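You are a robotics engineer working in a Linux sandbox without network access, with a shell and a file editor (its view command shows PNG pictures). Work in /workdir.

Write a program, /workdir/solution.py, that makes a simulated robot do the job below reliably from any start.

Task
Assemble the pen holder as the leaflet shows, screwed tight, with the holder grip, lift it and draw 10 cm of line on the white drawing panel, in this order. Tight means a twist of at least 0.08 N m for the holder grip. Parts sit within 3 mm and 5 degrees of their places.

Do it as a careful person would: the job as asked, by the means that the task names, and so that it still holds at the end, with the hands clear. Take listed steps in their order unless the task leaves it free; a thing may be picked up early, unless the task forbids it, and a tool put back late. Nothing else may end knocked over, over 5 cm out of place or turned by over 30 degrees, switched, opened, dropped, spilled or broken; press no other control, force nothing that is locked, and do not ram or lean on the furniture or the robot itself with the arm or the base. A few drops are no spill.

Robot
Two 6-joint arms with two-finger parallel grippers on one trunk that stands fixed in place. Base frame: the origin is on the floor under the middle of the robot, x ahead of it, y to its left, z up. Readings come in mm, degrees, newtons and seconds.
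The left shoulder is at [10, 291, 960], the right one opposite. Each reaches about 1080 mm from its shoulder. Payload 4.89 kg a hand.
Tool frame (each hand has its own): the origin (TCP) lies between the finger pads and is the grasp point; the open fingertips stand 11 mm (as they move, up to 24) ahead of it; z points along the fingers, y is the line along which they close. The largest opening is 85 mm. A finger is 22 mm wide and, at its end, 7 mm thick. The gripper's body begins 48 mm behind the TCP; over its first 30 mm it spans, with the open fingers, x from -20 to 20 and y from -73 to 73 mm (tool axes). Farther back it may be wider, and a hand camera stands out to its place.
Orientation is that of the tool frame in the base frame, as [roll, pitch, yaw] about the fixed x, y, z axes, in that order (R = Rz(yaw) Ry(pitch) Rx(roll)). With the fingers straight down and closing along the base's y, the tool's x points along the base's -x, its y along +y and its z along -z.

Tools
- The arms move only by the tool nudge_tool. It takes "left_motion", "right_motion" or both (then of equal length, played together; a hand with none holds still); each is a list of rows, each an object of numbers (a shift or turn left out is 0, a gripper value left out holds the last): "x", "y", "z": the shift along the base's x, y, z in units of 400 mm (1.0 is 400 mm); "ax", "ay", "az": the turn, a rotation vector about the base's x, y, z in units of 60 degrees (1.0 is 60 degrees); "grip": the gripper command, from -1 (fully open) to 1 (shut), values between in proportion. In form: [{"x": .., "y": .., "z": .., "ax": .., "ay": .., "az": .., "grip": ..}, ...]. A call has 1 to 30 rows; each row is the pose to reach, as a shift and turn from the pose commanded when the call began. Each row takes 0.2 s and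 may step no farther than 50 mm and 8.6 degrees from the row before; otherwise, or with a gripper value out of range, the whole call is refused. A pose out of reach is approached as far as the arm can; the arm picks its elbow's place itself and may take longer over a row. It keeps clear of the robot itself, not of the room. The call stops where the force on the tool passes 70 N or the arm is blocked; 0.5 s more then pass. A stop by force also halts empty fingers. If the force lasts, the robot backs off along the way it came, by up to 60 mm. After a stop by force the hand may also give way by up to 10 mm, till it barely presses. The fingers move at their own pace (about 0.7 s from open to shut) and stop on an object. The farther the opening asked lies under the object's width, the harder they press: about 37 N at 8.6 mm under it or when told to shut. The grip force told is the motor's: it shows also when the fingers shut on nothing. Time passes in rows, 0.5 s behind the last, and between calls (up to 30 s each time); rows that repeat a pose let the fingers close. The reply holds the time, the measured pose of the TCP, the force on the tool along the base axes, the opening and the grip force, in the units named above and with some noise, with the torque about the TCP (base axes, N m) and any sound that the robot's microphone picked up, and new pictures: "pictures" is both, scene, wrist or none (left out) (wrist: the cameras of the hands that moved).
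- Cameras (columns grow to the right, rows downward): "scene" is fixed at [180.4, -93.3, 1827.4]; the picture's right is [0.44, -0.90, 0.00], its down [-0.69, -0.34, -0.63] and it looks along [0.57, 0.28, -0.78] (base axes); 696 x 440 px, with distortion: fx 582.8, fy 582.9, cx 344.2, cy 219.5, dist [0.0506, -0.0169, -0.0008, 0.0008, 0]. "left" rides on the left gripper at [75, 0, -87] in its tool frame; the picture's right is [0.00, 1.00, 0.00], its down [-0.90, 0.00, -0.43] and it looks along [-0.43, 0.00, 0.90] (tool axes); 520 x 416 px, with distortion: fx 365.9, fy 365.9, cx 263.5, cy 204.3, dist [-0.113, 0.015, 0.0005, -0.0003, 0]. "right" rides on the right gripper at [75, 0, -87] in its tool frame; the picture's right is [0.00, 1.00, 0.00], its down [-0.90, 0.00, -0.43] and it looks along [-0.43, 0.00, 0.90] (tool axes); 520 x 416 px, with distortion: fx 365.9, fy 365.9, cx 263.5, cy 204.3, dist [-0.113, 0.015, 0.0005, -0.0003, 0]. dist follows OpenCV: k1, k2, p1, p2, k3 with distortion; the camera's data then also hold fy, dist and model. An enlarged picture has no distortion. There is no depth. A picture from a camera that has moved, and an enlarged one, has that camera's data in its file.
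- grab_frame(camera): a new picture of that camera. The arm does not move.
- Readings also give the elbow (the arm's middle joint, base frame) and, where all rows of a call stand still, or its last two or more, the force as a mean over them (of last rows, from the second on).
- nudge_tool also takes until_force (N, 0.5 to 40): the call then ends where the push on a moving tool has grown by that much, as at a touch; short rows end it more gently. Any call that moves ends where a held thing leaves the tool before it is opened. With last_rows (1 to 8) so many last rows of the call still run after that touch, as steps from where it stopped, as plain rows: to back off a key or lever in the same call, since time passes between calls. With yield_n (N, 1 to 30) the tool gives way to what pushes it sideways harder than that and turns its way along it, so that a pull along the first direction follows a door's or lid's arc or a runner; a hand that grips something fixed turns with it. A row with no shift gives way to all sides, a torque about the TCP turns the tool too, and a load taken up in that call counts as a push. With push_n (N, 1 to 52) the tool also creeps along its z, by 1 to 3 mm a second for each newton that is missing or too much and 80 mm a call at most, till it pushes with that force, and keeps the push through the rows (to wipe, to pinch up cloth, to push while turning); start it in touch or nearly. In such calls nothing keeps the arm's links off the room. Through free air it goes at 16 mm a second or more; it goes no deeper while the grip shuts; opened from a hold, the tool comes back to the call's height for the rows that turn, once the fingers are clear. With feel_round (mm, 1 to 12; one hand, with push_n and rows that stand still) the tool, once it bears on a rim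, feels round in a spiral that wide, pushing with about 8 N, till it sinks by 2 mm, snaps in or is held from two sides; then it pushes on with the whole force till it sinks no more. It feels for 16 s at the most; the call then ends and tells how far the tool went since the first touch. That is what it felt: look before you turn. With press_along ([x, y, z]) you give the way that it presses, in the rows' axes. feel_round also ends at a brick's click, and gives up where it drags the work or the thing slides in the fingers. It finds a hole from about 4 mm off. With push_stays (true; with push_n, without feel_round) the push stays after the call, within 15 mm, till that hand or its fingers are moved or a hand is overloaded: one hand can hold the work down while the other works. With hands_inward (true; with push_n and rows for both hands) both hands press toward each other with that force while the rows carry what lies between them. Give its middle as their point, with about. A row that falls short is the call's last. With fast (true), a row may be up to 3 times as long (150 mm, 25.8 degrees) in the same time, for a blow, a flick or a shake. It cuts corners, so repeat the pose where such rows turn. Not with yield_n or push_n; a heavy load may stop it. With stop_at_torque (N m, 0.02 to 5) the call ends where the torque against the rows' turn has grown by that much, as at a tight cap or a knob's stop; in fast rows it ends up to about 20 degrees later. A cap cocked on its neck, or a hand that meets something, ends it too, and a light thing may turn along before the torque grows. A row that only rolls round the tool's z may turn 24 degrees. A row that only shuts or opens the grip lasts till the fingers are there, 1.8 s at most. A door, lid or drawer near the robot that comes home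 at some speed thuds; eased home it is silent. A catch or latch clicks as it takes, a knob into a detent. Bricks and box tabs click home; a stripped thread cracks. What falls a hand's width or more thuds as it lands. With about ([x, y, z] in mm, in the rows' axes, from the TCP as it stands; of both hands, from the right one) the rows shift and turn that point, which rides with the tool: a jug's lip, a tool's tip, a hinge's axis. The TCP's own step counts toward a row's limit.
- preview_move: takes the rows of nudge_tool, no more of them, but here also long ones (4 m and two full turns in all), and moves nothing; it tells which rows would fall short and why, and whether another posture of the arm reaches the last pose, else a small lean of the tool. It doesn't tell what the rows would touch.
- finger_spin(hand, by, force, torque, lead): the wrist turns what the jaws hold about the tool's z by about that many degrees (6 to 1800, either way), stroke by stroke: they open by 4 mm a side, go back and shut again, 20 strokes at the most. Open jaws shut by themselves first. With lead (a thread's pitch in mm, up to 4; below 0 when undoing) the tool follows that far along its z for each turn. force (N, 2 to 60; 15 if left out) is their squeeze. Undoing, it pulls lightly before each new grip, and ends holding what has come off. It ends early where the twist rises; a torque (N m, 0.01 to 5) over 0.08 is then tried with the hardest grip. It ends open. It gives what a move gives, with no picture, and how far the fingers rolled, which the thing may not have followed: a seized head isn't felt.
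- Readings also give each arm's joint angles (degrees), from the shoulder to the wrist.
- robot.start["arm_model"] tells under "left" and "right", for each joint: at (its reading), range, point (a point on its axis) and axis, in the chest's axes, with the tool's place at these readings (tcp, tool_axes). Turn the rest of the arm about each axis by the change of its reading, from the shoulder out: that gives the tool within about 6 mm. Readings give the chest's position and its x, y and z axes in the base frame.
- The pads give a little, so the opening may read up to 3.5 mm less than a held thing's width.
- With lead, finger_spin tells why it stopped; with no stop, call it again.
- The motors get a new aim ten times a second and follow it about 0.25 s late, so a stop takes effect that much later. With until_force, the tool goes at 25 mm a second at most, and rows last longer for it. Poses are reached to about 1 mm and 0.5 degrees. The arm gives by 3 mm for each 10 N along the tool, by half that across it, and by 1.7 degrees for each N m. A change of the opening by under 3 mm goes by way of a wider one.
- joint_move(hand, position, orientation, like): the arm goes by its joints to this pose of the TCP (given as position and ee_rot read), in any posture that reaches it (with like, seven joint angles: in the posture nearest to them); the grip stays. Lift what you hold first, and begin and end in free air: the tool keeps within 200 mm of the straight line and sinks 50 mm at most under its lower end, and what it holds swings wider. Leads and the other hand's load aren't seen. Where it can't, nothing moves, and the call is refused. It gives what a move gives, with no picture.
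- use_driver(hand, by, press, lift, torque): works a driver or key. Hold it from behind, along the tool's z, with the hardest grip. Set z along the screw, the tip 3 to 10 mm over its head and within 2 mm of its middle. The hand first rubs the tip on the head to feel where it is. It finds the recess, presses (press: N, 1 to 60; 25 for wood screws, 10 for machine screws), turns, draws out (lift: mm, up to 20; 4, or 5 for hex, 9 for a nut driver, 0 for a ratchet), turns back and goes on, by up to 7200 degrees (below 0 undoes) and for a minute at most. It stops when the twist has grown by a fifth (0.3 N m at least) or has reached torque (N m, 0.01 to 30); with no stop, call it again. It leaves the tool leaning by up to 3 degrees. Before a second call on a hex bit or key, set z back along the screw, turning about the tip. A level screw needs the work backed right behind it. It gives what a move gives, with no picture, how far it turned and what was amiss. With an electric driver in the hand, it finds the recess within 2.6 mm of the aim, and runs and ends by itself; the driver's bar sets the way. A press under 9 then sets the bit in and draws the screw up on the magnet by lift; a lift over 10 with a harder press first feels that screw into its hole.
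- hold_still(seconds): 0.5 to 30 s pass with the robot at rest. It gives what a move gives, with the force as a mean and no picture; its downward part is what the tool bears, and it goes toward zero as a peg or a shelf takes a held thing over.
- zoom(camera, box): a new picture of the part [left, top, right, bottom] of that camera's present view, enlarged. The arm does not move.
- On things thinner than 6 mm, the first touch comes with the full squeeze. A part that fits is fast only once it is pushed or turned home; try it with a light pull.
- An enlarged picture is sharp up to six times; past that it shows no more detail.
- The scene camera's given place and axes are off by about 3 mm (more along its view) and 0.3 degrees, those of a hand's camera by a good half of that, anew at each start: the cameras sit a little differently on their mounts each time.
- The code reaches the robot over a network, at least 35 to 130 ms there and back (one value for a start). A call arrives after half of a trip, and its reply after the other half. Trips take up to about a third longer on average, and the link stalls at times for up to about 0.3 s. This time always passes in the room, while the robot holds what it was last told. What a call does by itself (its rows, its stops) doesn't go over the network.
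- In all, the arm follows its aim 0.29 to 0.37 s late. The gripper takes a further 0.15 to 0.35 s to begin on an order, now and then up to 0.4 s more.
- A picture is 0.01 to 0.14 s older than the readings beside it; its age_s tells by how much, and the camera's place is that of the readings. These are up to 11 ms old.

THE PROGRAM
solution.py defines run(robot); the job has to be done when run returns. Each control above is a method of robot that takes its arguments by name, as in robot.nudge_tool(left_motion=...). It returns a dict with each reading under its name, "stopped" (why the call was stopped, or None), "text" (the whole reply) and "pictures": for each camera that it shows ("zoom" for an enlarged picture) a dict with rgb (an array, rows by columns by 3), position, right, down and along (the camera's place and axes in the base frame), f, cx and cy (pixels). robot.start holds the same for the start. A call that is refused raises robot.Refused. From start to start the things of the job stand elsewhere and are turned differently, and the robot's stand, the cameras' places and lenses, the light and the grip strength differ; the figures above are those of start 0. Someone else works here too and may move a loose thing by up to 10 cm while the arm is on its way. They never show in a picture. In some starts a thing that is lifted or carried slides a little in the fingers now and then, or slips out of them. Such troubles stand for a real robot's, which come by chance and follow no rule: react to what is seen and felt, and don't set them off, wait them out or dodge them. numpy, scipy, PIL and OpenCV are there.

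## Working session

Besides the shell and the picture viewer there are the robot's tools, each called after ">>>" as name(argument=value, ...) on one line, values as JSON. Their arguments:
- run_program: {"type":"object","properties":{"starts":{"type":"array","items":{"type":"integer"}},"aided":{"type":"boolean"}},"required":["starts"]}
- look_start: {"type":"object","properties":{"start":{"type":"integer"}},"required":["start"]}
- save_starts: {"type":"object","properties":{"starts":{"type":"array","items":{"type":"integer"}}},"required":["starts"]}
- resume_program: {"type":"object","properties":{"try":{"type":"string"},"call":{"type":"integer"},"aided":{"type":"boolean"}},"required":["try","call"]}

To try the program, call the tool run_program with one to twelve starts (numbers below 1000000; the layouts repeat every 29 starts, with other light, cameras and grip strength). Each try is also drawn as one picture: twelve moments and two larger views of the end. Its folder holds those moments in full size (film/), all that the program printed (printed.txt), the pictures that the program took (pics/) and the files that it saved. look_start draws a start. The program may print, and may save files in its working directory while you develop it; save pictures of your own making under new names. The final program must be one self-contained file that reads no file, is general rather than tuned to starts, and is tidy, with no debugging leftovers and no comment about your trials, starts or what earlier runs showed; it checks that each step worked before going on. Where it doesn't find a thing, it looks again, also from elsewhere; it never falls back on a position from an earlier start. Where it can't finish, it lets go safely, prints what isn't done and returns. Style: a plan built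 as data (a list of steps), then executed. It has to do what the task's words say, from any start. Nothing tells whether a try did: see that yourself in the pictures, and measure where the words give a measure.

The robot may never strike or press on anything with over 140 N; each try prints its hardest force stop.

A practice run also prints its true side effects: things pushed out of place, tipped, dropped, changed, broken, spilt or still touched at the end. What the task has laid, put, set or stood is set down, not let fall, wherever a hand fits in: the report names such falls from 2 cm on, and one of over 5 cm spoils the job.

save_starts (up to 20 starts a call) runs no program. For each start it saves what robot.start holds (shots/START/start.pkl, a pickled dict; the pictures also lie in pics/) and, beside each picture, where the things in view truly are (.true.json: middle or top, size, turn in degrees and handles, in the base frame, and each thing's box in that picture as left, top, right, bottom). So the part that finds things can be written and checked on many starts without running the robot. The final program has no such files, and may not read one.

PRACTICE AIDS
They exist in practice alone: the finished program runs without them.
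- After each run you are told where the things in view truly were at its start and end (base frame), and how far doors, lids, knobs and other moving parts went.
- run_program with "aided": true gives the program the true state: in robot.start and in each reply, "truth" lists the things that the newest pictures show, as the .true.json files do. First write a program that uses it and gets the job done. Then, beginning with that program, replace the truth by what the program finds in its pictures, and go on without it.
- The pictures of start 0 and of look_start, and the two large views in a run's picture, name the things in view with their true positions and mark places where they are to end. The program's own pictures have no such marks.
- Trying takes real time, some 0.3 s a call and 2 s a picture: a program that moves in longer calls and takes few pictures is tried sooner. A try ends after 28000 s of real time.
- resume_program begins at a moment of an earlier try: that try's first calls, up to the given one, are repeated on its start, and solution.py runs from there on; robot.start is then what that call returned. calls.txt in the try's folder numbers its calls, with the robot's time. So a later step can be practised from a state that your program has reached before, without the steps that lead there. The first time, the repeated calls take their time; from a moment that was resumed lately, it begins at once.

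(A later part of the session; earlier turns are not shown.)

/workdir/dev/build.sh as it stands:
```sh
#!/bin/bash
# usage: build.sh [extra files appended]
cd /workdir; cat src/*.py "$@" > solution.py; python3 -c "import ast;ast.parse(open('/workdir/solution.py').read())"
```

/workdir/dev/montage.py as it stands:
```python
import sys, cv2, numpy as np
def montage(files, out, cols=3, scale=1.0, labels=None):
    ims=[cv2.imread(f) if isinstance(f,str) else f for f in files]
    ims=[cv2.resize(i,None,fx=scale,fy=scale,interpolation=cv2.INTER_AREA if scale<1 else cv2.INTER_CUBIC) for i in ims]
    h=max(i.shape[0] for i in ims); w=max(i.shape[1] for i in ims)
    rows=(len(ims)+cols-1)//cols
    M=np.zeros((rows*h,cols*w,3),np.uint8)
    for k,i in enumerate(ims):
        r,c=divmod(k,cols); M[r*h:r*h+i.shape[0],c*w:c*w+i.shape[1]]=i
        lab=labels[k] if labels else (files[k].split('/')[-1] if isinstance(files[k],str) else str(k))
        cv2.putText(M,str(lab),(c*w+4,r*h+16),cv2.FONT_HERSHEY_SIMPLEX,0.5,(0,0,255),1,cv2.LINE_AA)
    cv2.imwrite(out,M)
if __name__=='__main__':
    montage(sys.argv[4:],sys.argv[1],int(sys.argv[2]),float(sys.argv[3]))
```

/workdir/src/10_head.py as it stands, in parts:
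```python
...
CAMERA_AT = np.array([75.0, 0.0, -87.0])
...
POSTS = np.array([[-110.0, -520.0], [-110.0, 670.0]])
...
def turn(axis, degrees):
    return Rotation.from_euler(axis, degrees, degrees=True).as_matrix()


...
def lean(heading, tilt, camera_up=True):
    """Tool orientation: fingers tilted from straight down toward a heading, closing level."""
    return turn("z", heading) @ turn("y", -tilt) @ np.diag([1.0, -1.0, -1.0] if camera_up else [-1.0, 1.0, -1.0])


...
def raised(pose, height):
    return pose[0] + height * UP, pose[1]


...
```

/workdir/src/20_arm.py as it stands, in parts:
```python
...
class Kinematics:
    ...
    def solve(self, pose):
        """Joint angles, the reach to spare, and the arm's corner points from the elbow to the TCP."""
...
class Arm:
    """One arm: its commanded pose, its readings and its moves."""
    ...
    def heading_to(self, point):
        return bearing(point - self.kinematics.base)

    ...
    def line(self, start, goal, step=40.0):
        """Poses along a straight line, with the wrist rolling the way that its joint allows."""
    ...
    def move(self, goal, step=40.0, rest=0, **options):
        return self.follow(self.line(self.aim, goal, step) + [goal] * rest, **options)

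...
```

View /tmp/m1.png

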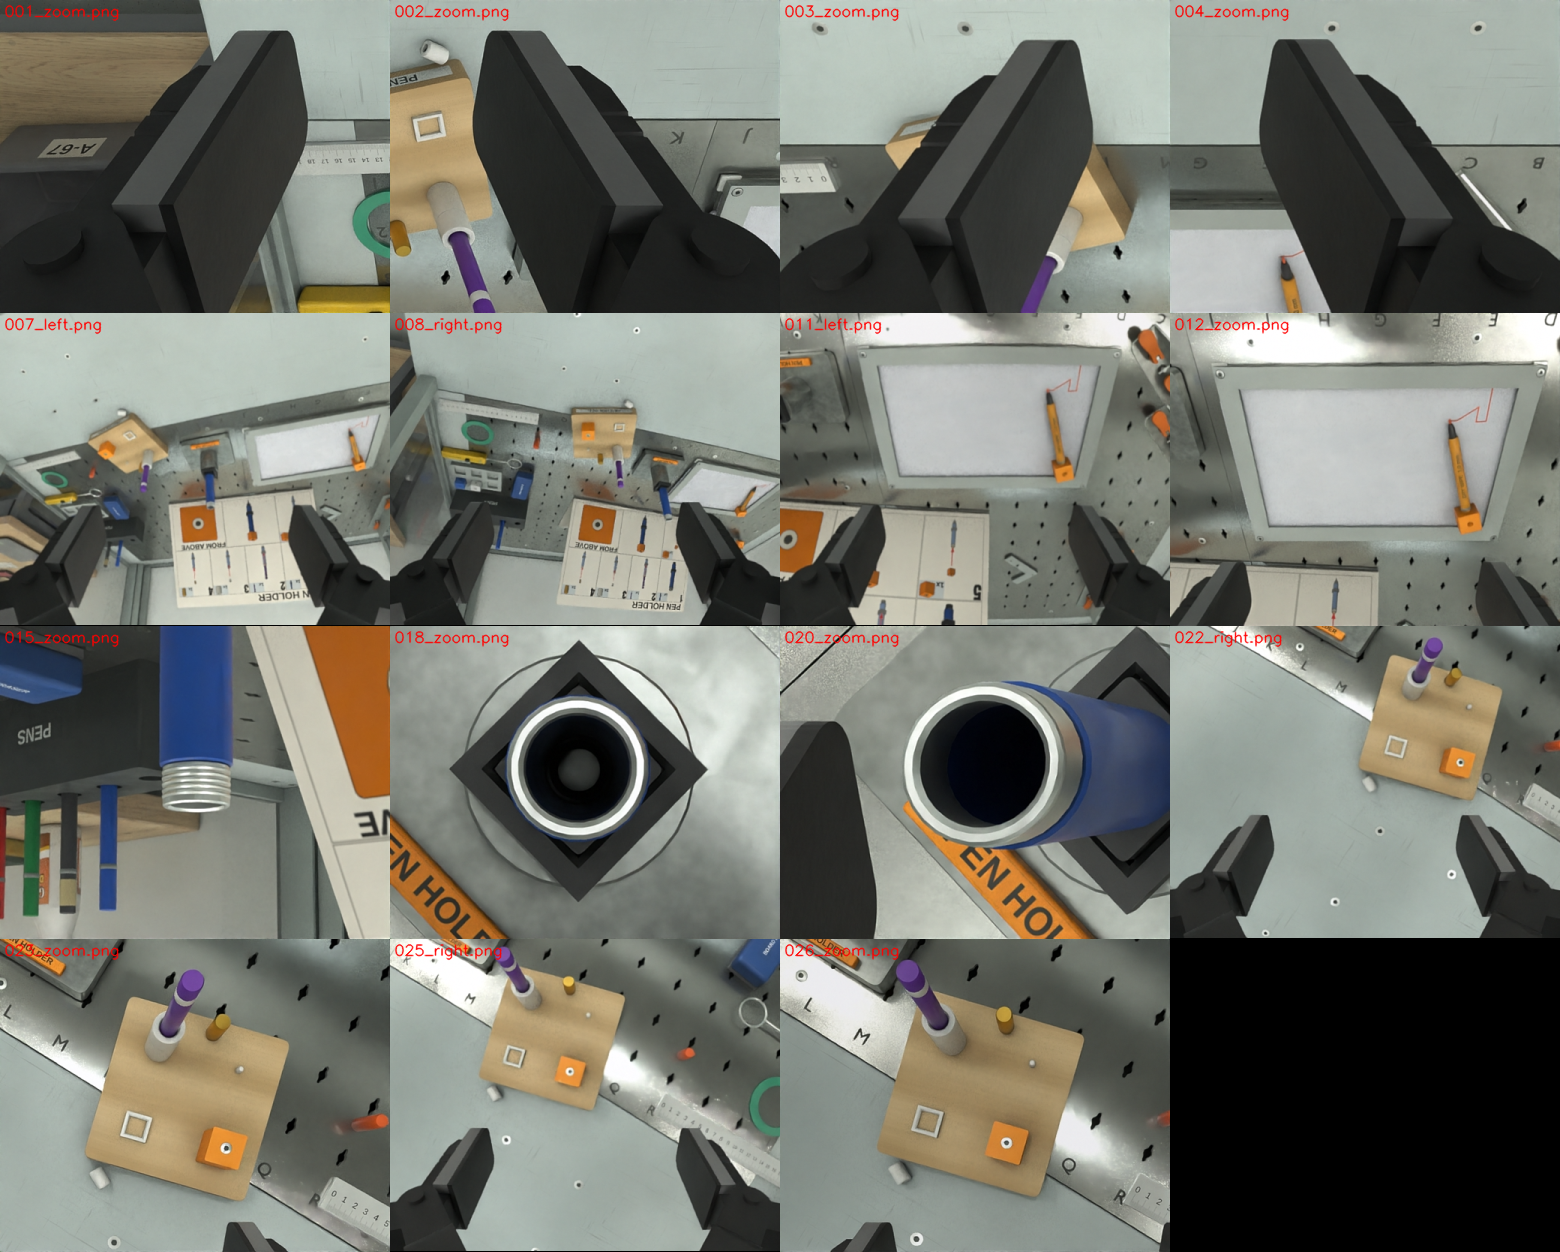

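View /tmp/m2.png

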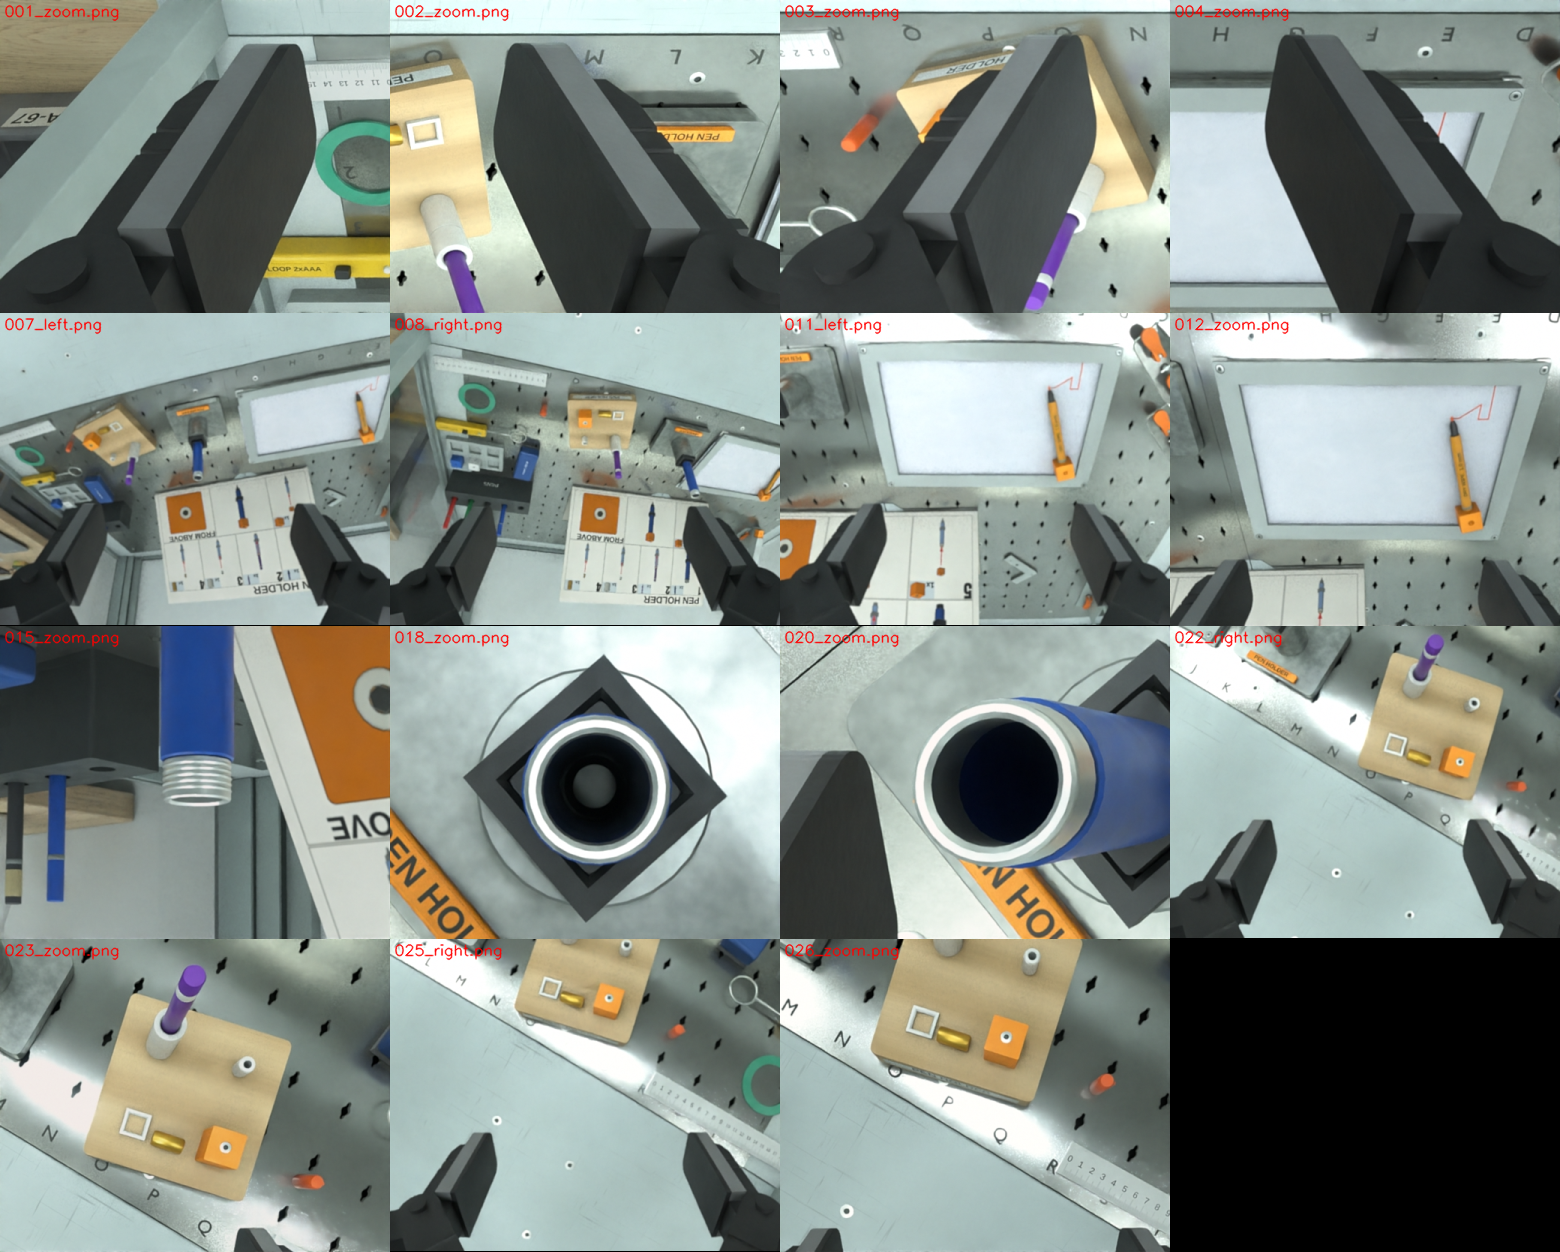

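```bash
cd /workdir && python3 - <<'E'
import pickle,numpy as np
from scipy.spatial.transform import Rotation as Ro
for s in (0,1,5,17,33):
    st=pickle.load(open(f'shots/{s}/start.pkl','rb'))
    for side in ('left','right'):
        p=st['pictures'][side]; R=Ro.from_euler('xyz',st[side+'_ee_rot'],degrees=True).as_matrix()
        print(s,side,np.round(R.T@(np.array(p['position'])-st[side+'_position']),1),np.round(R.T@p['along'],3),p['f'],p['cx'],p['cy'],p['rgb'].shape,st[side+'_grip_width'],st[side+'_position'],st['chest position'])
print(st['arm_model']['right']['range'], st['arm_model']['left']['range'])
print([k for k in st])
E
ls runs/009_start7/pics runs/010_start7/pics runs/007_start7/pics | grep png | tr '\n' ' '; python3 dev/montage.py /tmp/m1.png 3 1 shots/1/pics/000_scene.png shots/2/pics/000_scene.png shots/3/pics/000_scene.png
```

```text
0 left [ 75.1   0.4 -87.1] [-0.431 -0.     0.902] 365.9 263.5 204.3 (416, 520, 3) 85.3 [352.8, 161.5, 1292.3] [-0.1, -0.1, 959.9]
0 right [ 76.2  -0.  -87.8] [-0.431  0.     0.902] 365.9 263.5 204.3 (416, 520, 3) 85.5 [368.0, -123.5, 1250.0] [-0.1, -0.1, 959.9]
1 left [ 75.3  -0.1 -86.9] [-0.43  -0.     0.902] 365.9 263.5 204.3 (416, 520, 3) 85.1 [374.9, 100.3, 1238.2] [0.0, -0.0, 960.0]
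1 right [ 75.   -0.8 -87.8] [-0.431 -0.     0.903] 365.9 263.5 204.3 (416, 520, 3) 84.9 [528.2, -392.0, 1241.5] [0.0, -0.0, 960.0]
5 left [ 74.8   0.1 -86.8] [-0.429  0.001  0.904] 365.9 263.5 204.3 (416, 520, 3) 85.1 [367.7, 123.7, 1275.0] [0.2, 0.1, 959.8]
5 right [ 75.7   0.5 -87.7] [-0.429  0.001  0.903] 365.9 263.5 204.3 (416, 520, 3) 85.3 [451.2, -332.2, 1257.3] [0.2, 0.1, 959.8]
17 left [ 75.3   0.1 -86.8] [-0.432  0.001  0.902] 365.9 263.5 204.3 (416, 520, 3) 85.3 [360.8, 142.3, 1298.0] [-0.0, 0.1, 959.9]
17 right [ 75.7  -1.1 -87.9] [-0.431  0.001  0.902] 365.9 263.5 204.3 (416, 520, 3) 85.2 [362.6, -138.1, 1285.3] [-0.0, 0.1, 959.9]
33 left [ 74.9   0.2 -86.6] [-0.429  0.     0.903] 365.9 263.5 204.3 (416, 520, 3) 85.3 [385.1, 48.2, 1236.8] [-0.3, -0.1, 959.9]
33 right [ 76.2   1.  -88.1] [-0.429  0.     0.903] 365.9 263.5 204.3 (416, 520, 3) 85.2 [466.1, -311.6, 1227.3] [-0.3, -0.1, 959.9]
[[-170.0, 170.0], [-95.0, 112.0], [0.0, 0.0], [2.0, 164.0], [-66.0, 273.0], [-170.0, 170.0], [-175.0, 175.0]] [[-170.0, 170.0], [-95.0, 112.0], [0.0, 0.0], [2.0, 164.0], [-66.0, 273.0], [-170.0, 170.0], [-175.0, 175.0]]
['stopped', 'text', 'time', 'left_position', 'left_ee_rot', 'left_wrist_force', 'left_wrist_torque', 'left_grip_width', 'left_gripper_force', 'left_joint angles', 'left_elbow', 'right_position', 'right_ee_rot', 'right_wrist_force', 'right_wrist_torque', 'right_grip_width', 'right_gripper_force', 'right_joint angles', 'right_elbow', 'chest position', 'chest axes', 'pictures', 'arm_model']
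000_left.png 000_right.png 000_scene.png 003_left.png 008_right.png 009_zoom.png 032_zoom.png 033_left.png 038_right.png 039_zoom.png 059_zoom.png 060_left.png 064_right.png 065_zoom.png 084_zoom.png 085_left.png 090_right.png 091_zoom.png 111_right.png 112_zoom.png 113_zoom.png 114_left.png 116_zoom.png 117_left.png 120_right.png 121_zoom.png 119_left.png 120_left.png 167_zoom.png 168_left.png 167_left.png 170_left.png 171_zoom.png 176_right.png 187_zoom.png 194_right.png 195_zoom.png 203_right.png 204_zoom.png 212_right.png 213_zoom.png 227_right.png 228_zoom.png 
```

View /tmp/m1.png

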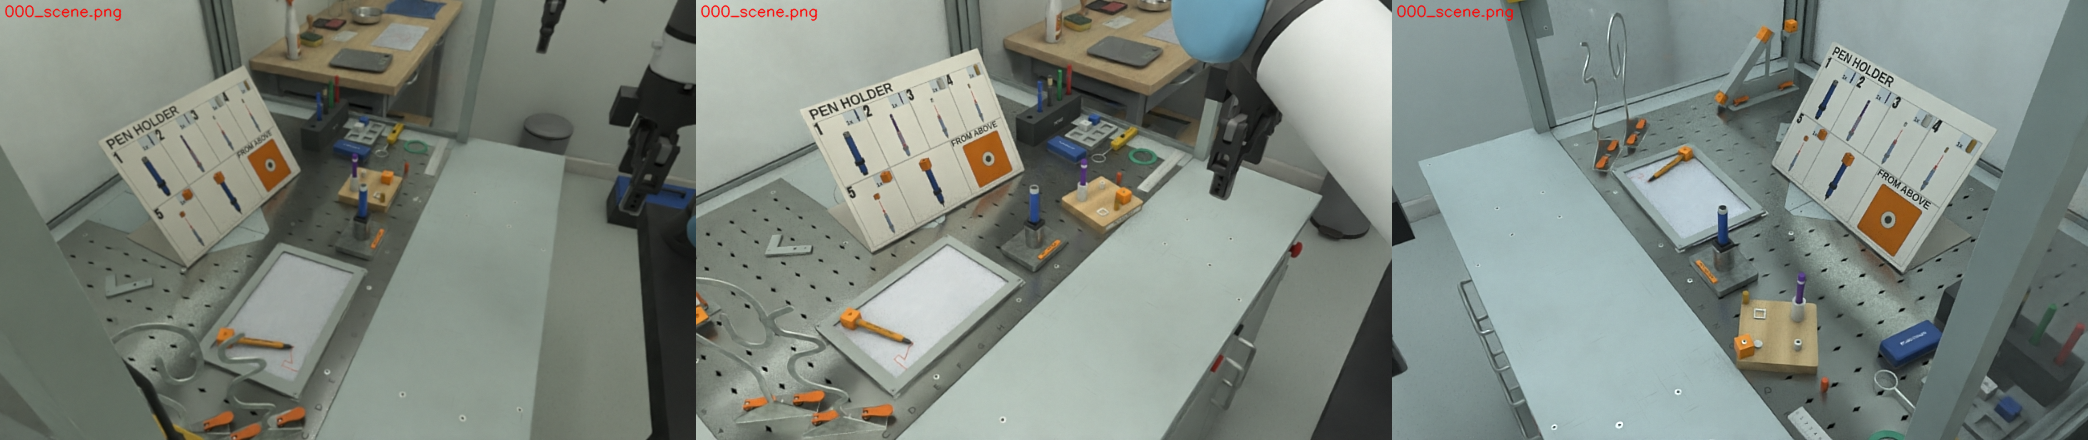

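```bash
cd /workdir && python3 - <<'E'
import pickle,numpy as np
from scipy.spatial.transform import Rotation as Ro
for s in (16,27):
    D=pickle.load(open(f'runs/012_start{s}/data.pkl','rb'))
    for k,d in D.items():
        if k in('b','T'): continue
        p=d['pic']; P,R=d['pose']
        print(s,k,d['side'],np.round(R.T@(np.array(p['position'])-P),1),np.round(R.T@p['along'],4),np.round(R.T@p['right'],4),p['f'],p['cx'],p['cy'],d['w'])
E
cat runs/012_start16/calls.txt | head -8 | cut -c1-250
```

```text
16 right_f0 right [ 74.4  -1.  -87.9] [-4.292e-01  8.000e-04  9.032e-01] [ 6.e-04  1.e+00 -6.e-04] 1055.9 777.3 -99.2 85.2
16 right_f1 right [ 74.4  -1.  -88. ] [-4.292e-01  9.000e-04  9.032e-01] [ 7.e-04  1.e+00 -6.e-04] 1061.3 -238.1 -100.2 85.2
16 left_f0 left [ 75.3   0.  -87. ] [-4.292e-01 -1.000e-04  9.032e-01] [8.e-04 1.e+00 5.e-04] 1055.9 777.3 -99.2 85.0
16 left_f1 left [ 75.3   0.  -87. ] [-0.4291 -0.      0.9033] [8.e-04 1.e+00 4.e-04] 1061.3 -238.1 -100.2 85.0
16 survey_left left [ 75.4  -0.2 -86.9] [-4.294e-01  6.000e-04  9.031e-01] [ 1.1000e-03  1.0001e+00 -1.0000e-04] 365.9 263.5 204.3 85.0
16 survey_right right [ 74.3  -1.3 -87.6] [-0.4305  0.0014  0.9026] [ 0.0012  1.     -0.001 ] 365.9 263.5 204.3 85.2
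16 panel left [ 75.3   0.2 -86.7] [-4.287e-01  3.000e-04  9.035e-01] [ 5.e-04  1.e+00 -0.e+00] 365.9 263.5 204.3 85.0
16 panel_z left [ 75.5   0.1 -86.8] [-4.295e-01  4.000e-04  9.031e-01] [ 5.e-04  1.e+00 -2.e-04] 440.8 258.9 268.5 85.0
16 side left [ 76.   -0.4 -86.8] [-4.287e-01  3.000e-04  9.035e-01] [1.e-03 1.e+00 1.e-04] 1451.6 265.9 274.0 85.0
16 top0 right [ 74.9   1.4 -87.5] [-0.4317 -0.0023  0.902 ] [-0.001   1.      0.0021] 2166.7 254.0 -162.5 85.2
16 top1 right [ 75.1   1.5 -87.8] [-0.4317 -0.002   0.9021] [-9.0e-04  1.0e+00  1.8e-03] 2124.7 866.7 -154.3 85.2
16 board0 right [ 75.3   1.1 -88.2] [-0.4328 -0.001   0.9015] [9.000e-04 9.999e-01 1.500e-03] 365.9 263.5 204.3 85.2
16 board_z0 right [ 75.6   1.1 -88.1] [-4.341e-01 -8.000e-04  9.009e-01] [9.000e-04 9.999e-01 1.400e-03] 501.9 129.6 310.9 85.2
16 board1 right [ 75.2   1.4 -88. ] [-4.327e-01 -2.000e-04  9.016e-01] [-6.e-04  1.e+00 -1.e-04] 365.9 263.5 204.3 85.2
16 board_z1 right [ 75.2   1.4 -88. ] [-4.327e-01  3.000e-04  9.016e-01] [-8.e-04  1.e+00 -7.e-04] 509.6 335.6 310.5 85.2
27 right_f0 right [ 73.9  -0.8 -87.9] [-0.4291 -0.0018  0.9034] [-0.0013  1.      0.0014] 1055.9 777.3 -99.2 85.3
27 right_f1 right [ 73.9  -0.8 -87.9] [-0.4291 -0.0018  0.9034] [-0.0014  1.      0.0014] 1061.3 -238.1 -100.2 85.3
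27 left_f0 left [ 75.4  -0.2 -86.8] [-0.4297 -0.0026  0.903 ] [-0.0011  1.      0.0024] 1055.9 777.3 -99.2 85.2
27 left_f1 left [ 75.4  -0.2 -86.8] [-0.4298 -0.0026  0.903 ] [-0.0011  1.      0.0023] 1061.3 -238.1 -100.2 85.2
27 survey_left left [ 75.4  -0.1 -86.8] [-0.4294 -0.0017  0.9031] [-5.0e-04  1.0e+00  1.6e-03] 365.9 263.5 204.3 85.2
27 survey_right right [ 74.2  -1.  -87.1] [-0.4295 -0.0018  0.9031] [-0.0013  0.9999  0.0014] 365.9 263.5 204.3 85.3
27 panel left [ 75.2  -0.  -85.8] [-0.4283 -0.0011  0.9037] [3.0e-04 1.0e+00 1.2e-03] 365.9 263.5 204.3 85.2
27 panel_z left [ 75.5   0.1 -85.6] [-0.4283 -0.001   0.9036] [5.0e-04 1.0e+00 1.3e-03] 440.8 258.9 268.5 85.2
27 side left [ 75.7  -0.  -86.5] [-0.4304 -0.002   0.9027] [0.0012 1.     0.0028] 1452.5 253.7 270.1 85.2
27 top0 right [ 75.3   1.4 -86.9] [-4.324e-01 -6.000e-04  9.017e-01] [-1.4e-03  1.0e+00 -2.0e-04] 2184.8 256.9 -159.5 85.3
27 top1 right [ 75.3   1.3 -87.8] [-4.315e-01  9.000e-04  9.022e-01] [-5.0e-04  1.0e+00 -1.2e-03] 2098.9 862.6 -147.0 85.3
27 board0 right [ 75.7   0.9 -88.4] [-0.4322  0.0019  0.9018] [-0.0013  1.     -0.0026] 365.9 263.5 204.3 85.3
27 board_z0 right [ 75.9   1.  -88.1] [-0.4333  0.002   0.9013] [-0.0015  1.     -0.0029] 501.9 129.6 310.9 85.3
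27 board1 right [ 75.8   1.  -87.5] [-4.317e-01  5.000e-04  9.021e-01] [-0.0032  1.     -0.0021] 365.9 263.5 204.3 85.3
27 board_z1 right [ 75.7   1.1 -87.5] [-4.316e-01  6.000e-04  9.021e-01] [-0.0037  1.     -0.0025] 513.1 261.3 309.2 85.3
1 0.1 s zoom
2 0.2 s zoom
3 0.3 s zoom
4 0.4 s zoom
5 2.0 s nudge_tool
6 3.6 s nudge_tool
7 3.7 s grab_frame
8 3.8 s grab_frame
```

```bash
cd /workdir
cat > dev/collect.py <<'E'


import pickle
def margin(arm,pose,b):
    j,slack,c=arm.kinematics.solve(pose)
    r=arm.kinematics.range
    jm=min(np.min(np.delete(j-r[:,0],2)),np.min(np.delete(r[:,1]-j,2)))
    pts=np.concatenate([np.linspace(c[i],c[i+1],6) for i in range(4)])
    post=np.min(np.linalg.norm(pts[:,None,:2]-(b[:2]+POSTS),axis=-1))
    return min(slack-15,3*(jm-2),post-125,c[1,2]-950)
def run(robot):
    st=dict(robot.start); T={t['name']:t for t in st['truth']}
    A,L=Arm(robot,'right',st),Arm(robot,'left',st)
    D={}
    def keep(tag,arm,r):
        pic=list(r['pictures'].values())[0]
        D[tag]=dict(pic={k:(cv2.imencode('.png',v)[1].tobytes() if k=='rgb' else v) for k,v in pic.items()},pose=arm.pose,w=arm.opening,side=arm.side,truth=r.get('truth'))
        for t in r.get('truth') or []: T[t['name']]=t
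        return pic
    def zoom(tag,arm,box): return keep(tag,arm,robot.zoom(camera=arm.side,box=[int(b) for b in box]))
    def zat(tag,arm,P,k):
        p,R=arm.pose; d=R.T@(P-p)-CAMERA_AT; a=np.radians(25.5)
        z=d@[-np.sin(a),0,np.cos(a)]; u=263.5+366*d[1]/z; v=204+366*(d@[-np.cos(a),0,-np.sin(a)])/z
        w,h=260/k,208/k; u=np.clip(u,w,520-w); v=np.clip(v,h,416-h)
        return zoom(tag,arm,[u-w,v-h,u+w,v+h])
    def cam(pos,R): return (np.array(pos,float)-R@CAMERA_AT,R)
    L.move((np.array([480,200,1270.]),lean(-15,25,False)),rest=1); A.move((np.array([480,-150,1270.]),lean(15,25,False)),rest=1)
    zoom('survey_left',L,[0,0,520,416]); zoom('survey_right',A,[0,0,520,416])
    b=np.round(np.array(T['white drawing panel']['centre'])+[-58,-237.5,0],-1); b[2]=1036
    D['b']=b; D['T']=T
    c=np.array([b[0]+60,b[1]+230,885.])
    L.move(cam(c+[-170,0,330],lean(0,10,False)),rest=1); zat('panel_z',L,c,1.3)
    hb=A.heading_to(b)+10
    R=lean(hb-90,90-8-25.5,False); al=R@[-0.43,0,0.903]
    vp=cam(b+[0,0,5]-al*260,R); L.move(raised(vp,100)); L.move(vp,rest=1); zat('side',L,b+[0,0,10],3)
    Rb=lean(hb,35)
    A.move(cam(b+[0,0,170]-30*turn('z',hb)[:,0],Rb),rest=1); zat('top0',A,b,3)
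    c=np.mean([T[n]['centre'] for n in ('felt refill','holder grip')],0); c[2]=902
    def best(eye):
        h0=A.heading_to(c)
        cands=[(cam(eye,lean(h0+dh,t)),abs(t-30)+0.3*abs(dh-10)) for dh in (-40,-25,0,10,25,40) for t in (25,30,35,40,45)]
        p,cost=min(cands,key=lambda pc:pc[1]+3*max(0,20-margin(A,pc[0],b)))
        print(round(margin(A,p,b)),round(cost,1),[round(margin(A,q,b)) for q in A.line(A.aim,p)])
        return p
    h=A.heading_to(c); out=turn('z',h)[:,0]; side=turn('z',h)[:,1]
    for k,(o,s) in enumerate(((-20,70),(-70,-30))):
        A.move(best(c+[0,0,290]+o*out+s*side),rest=1); zat('board_z%d'%k,A,c+[0,0,10],1.6)
    for n in ('spacer','brass weight','holder grip','felt refill'):
        if n not in T: continue
        p=np.array(T[n]['centre']); eye=p.copy(); eye[2]=1175
        c=p; A.move(best(eye-20*out),rest=1); zat('hover_'+n.split()[-1],A,p,4)
    pickle.dump(D,open('data.pkl','wb'))
E
dev/build.sh dev/collect.py
```

```text
(no output)
```

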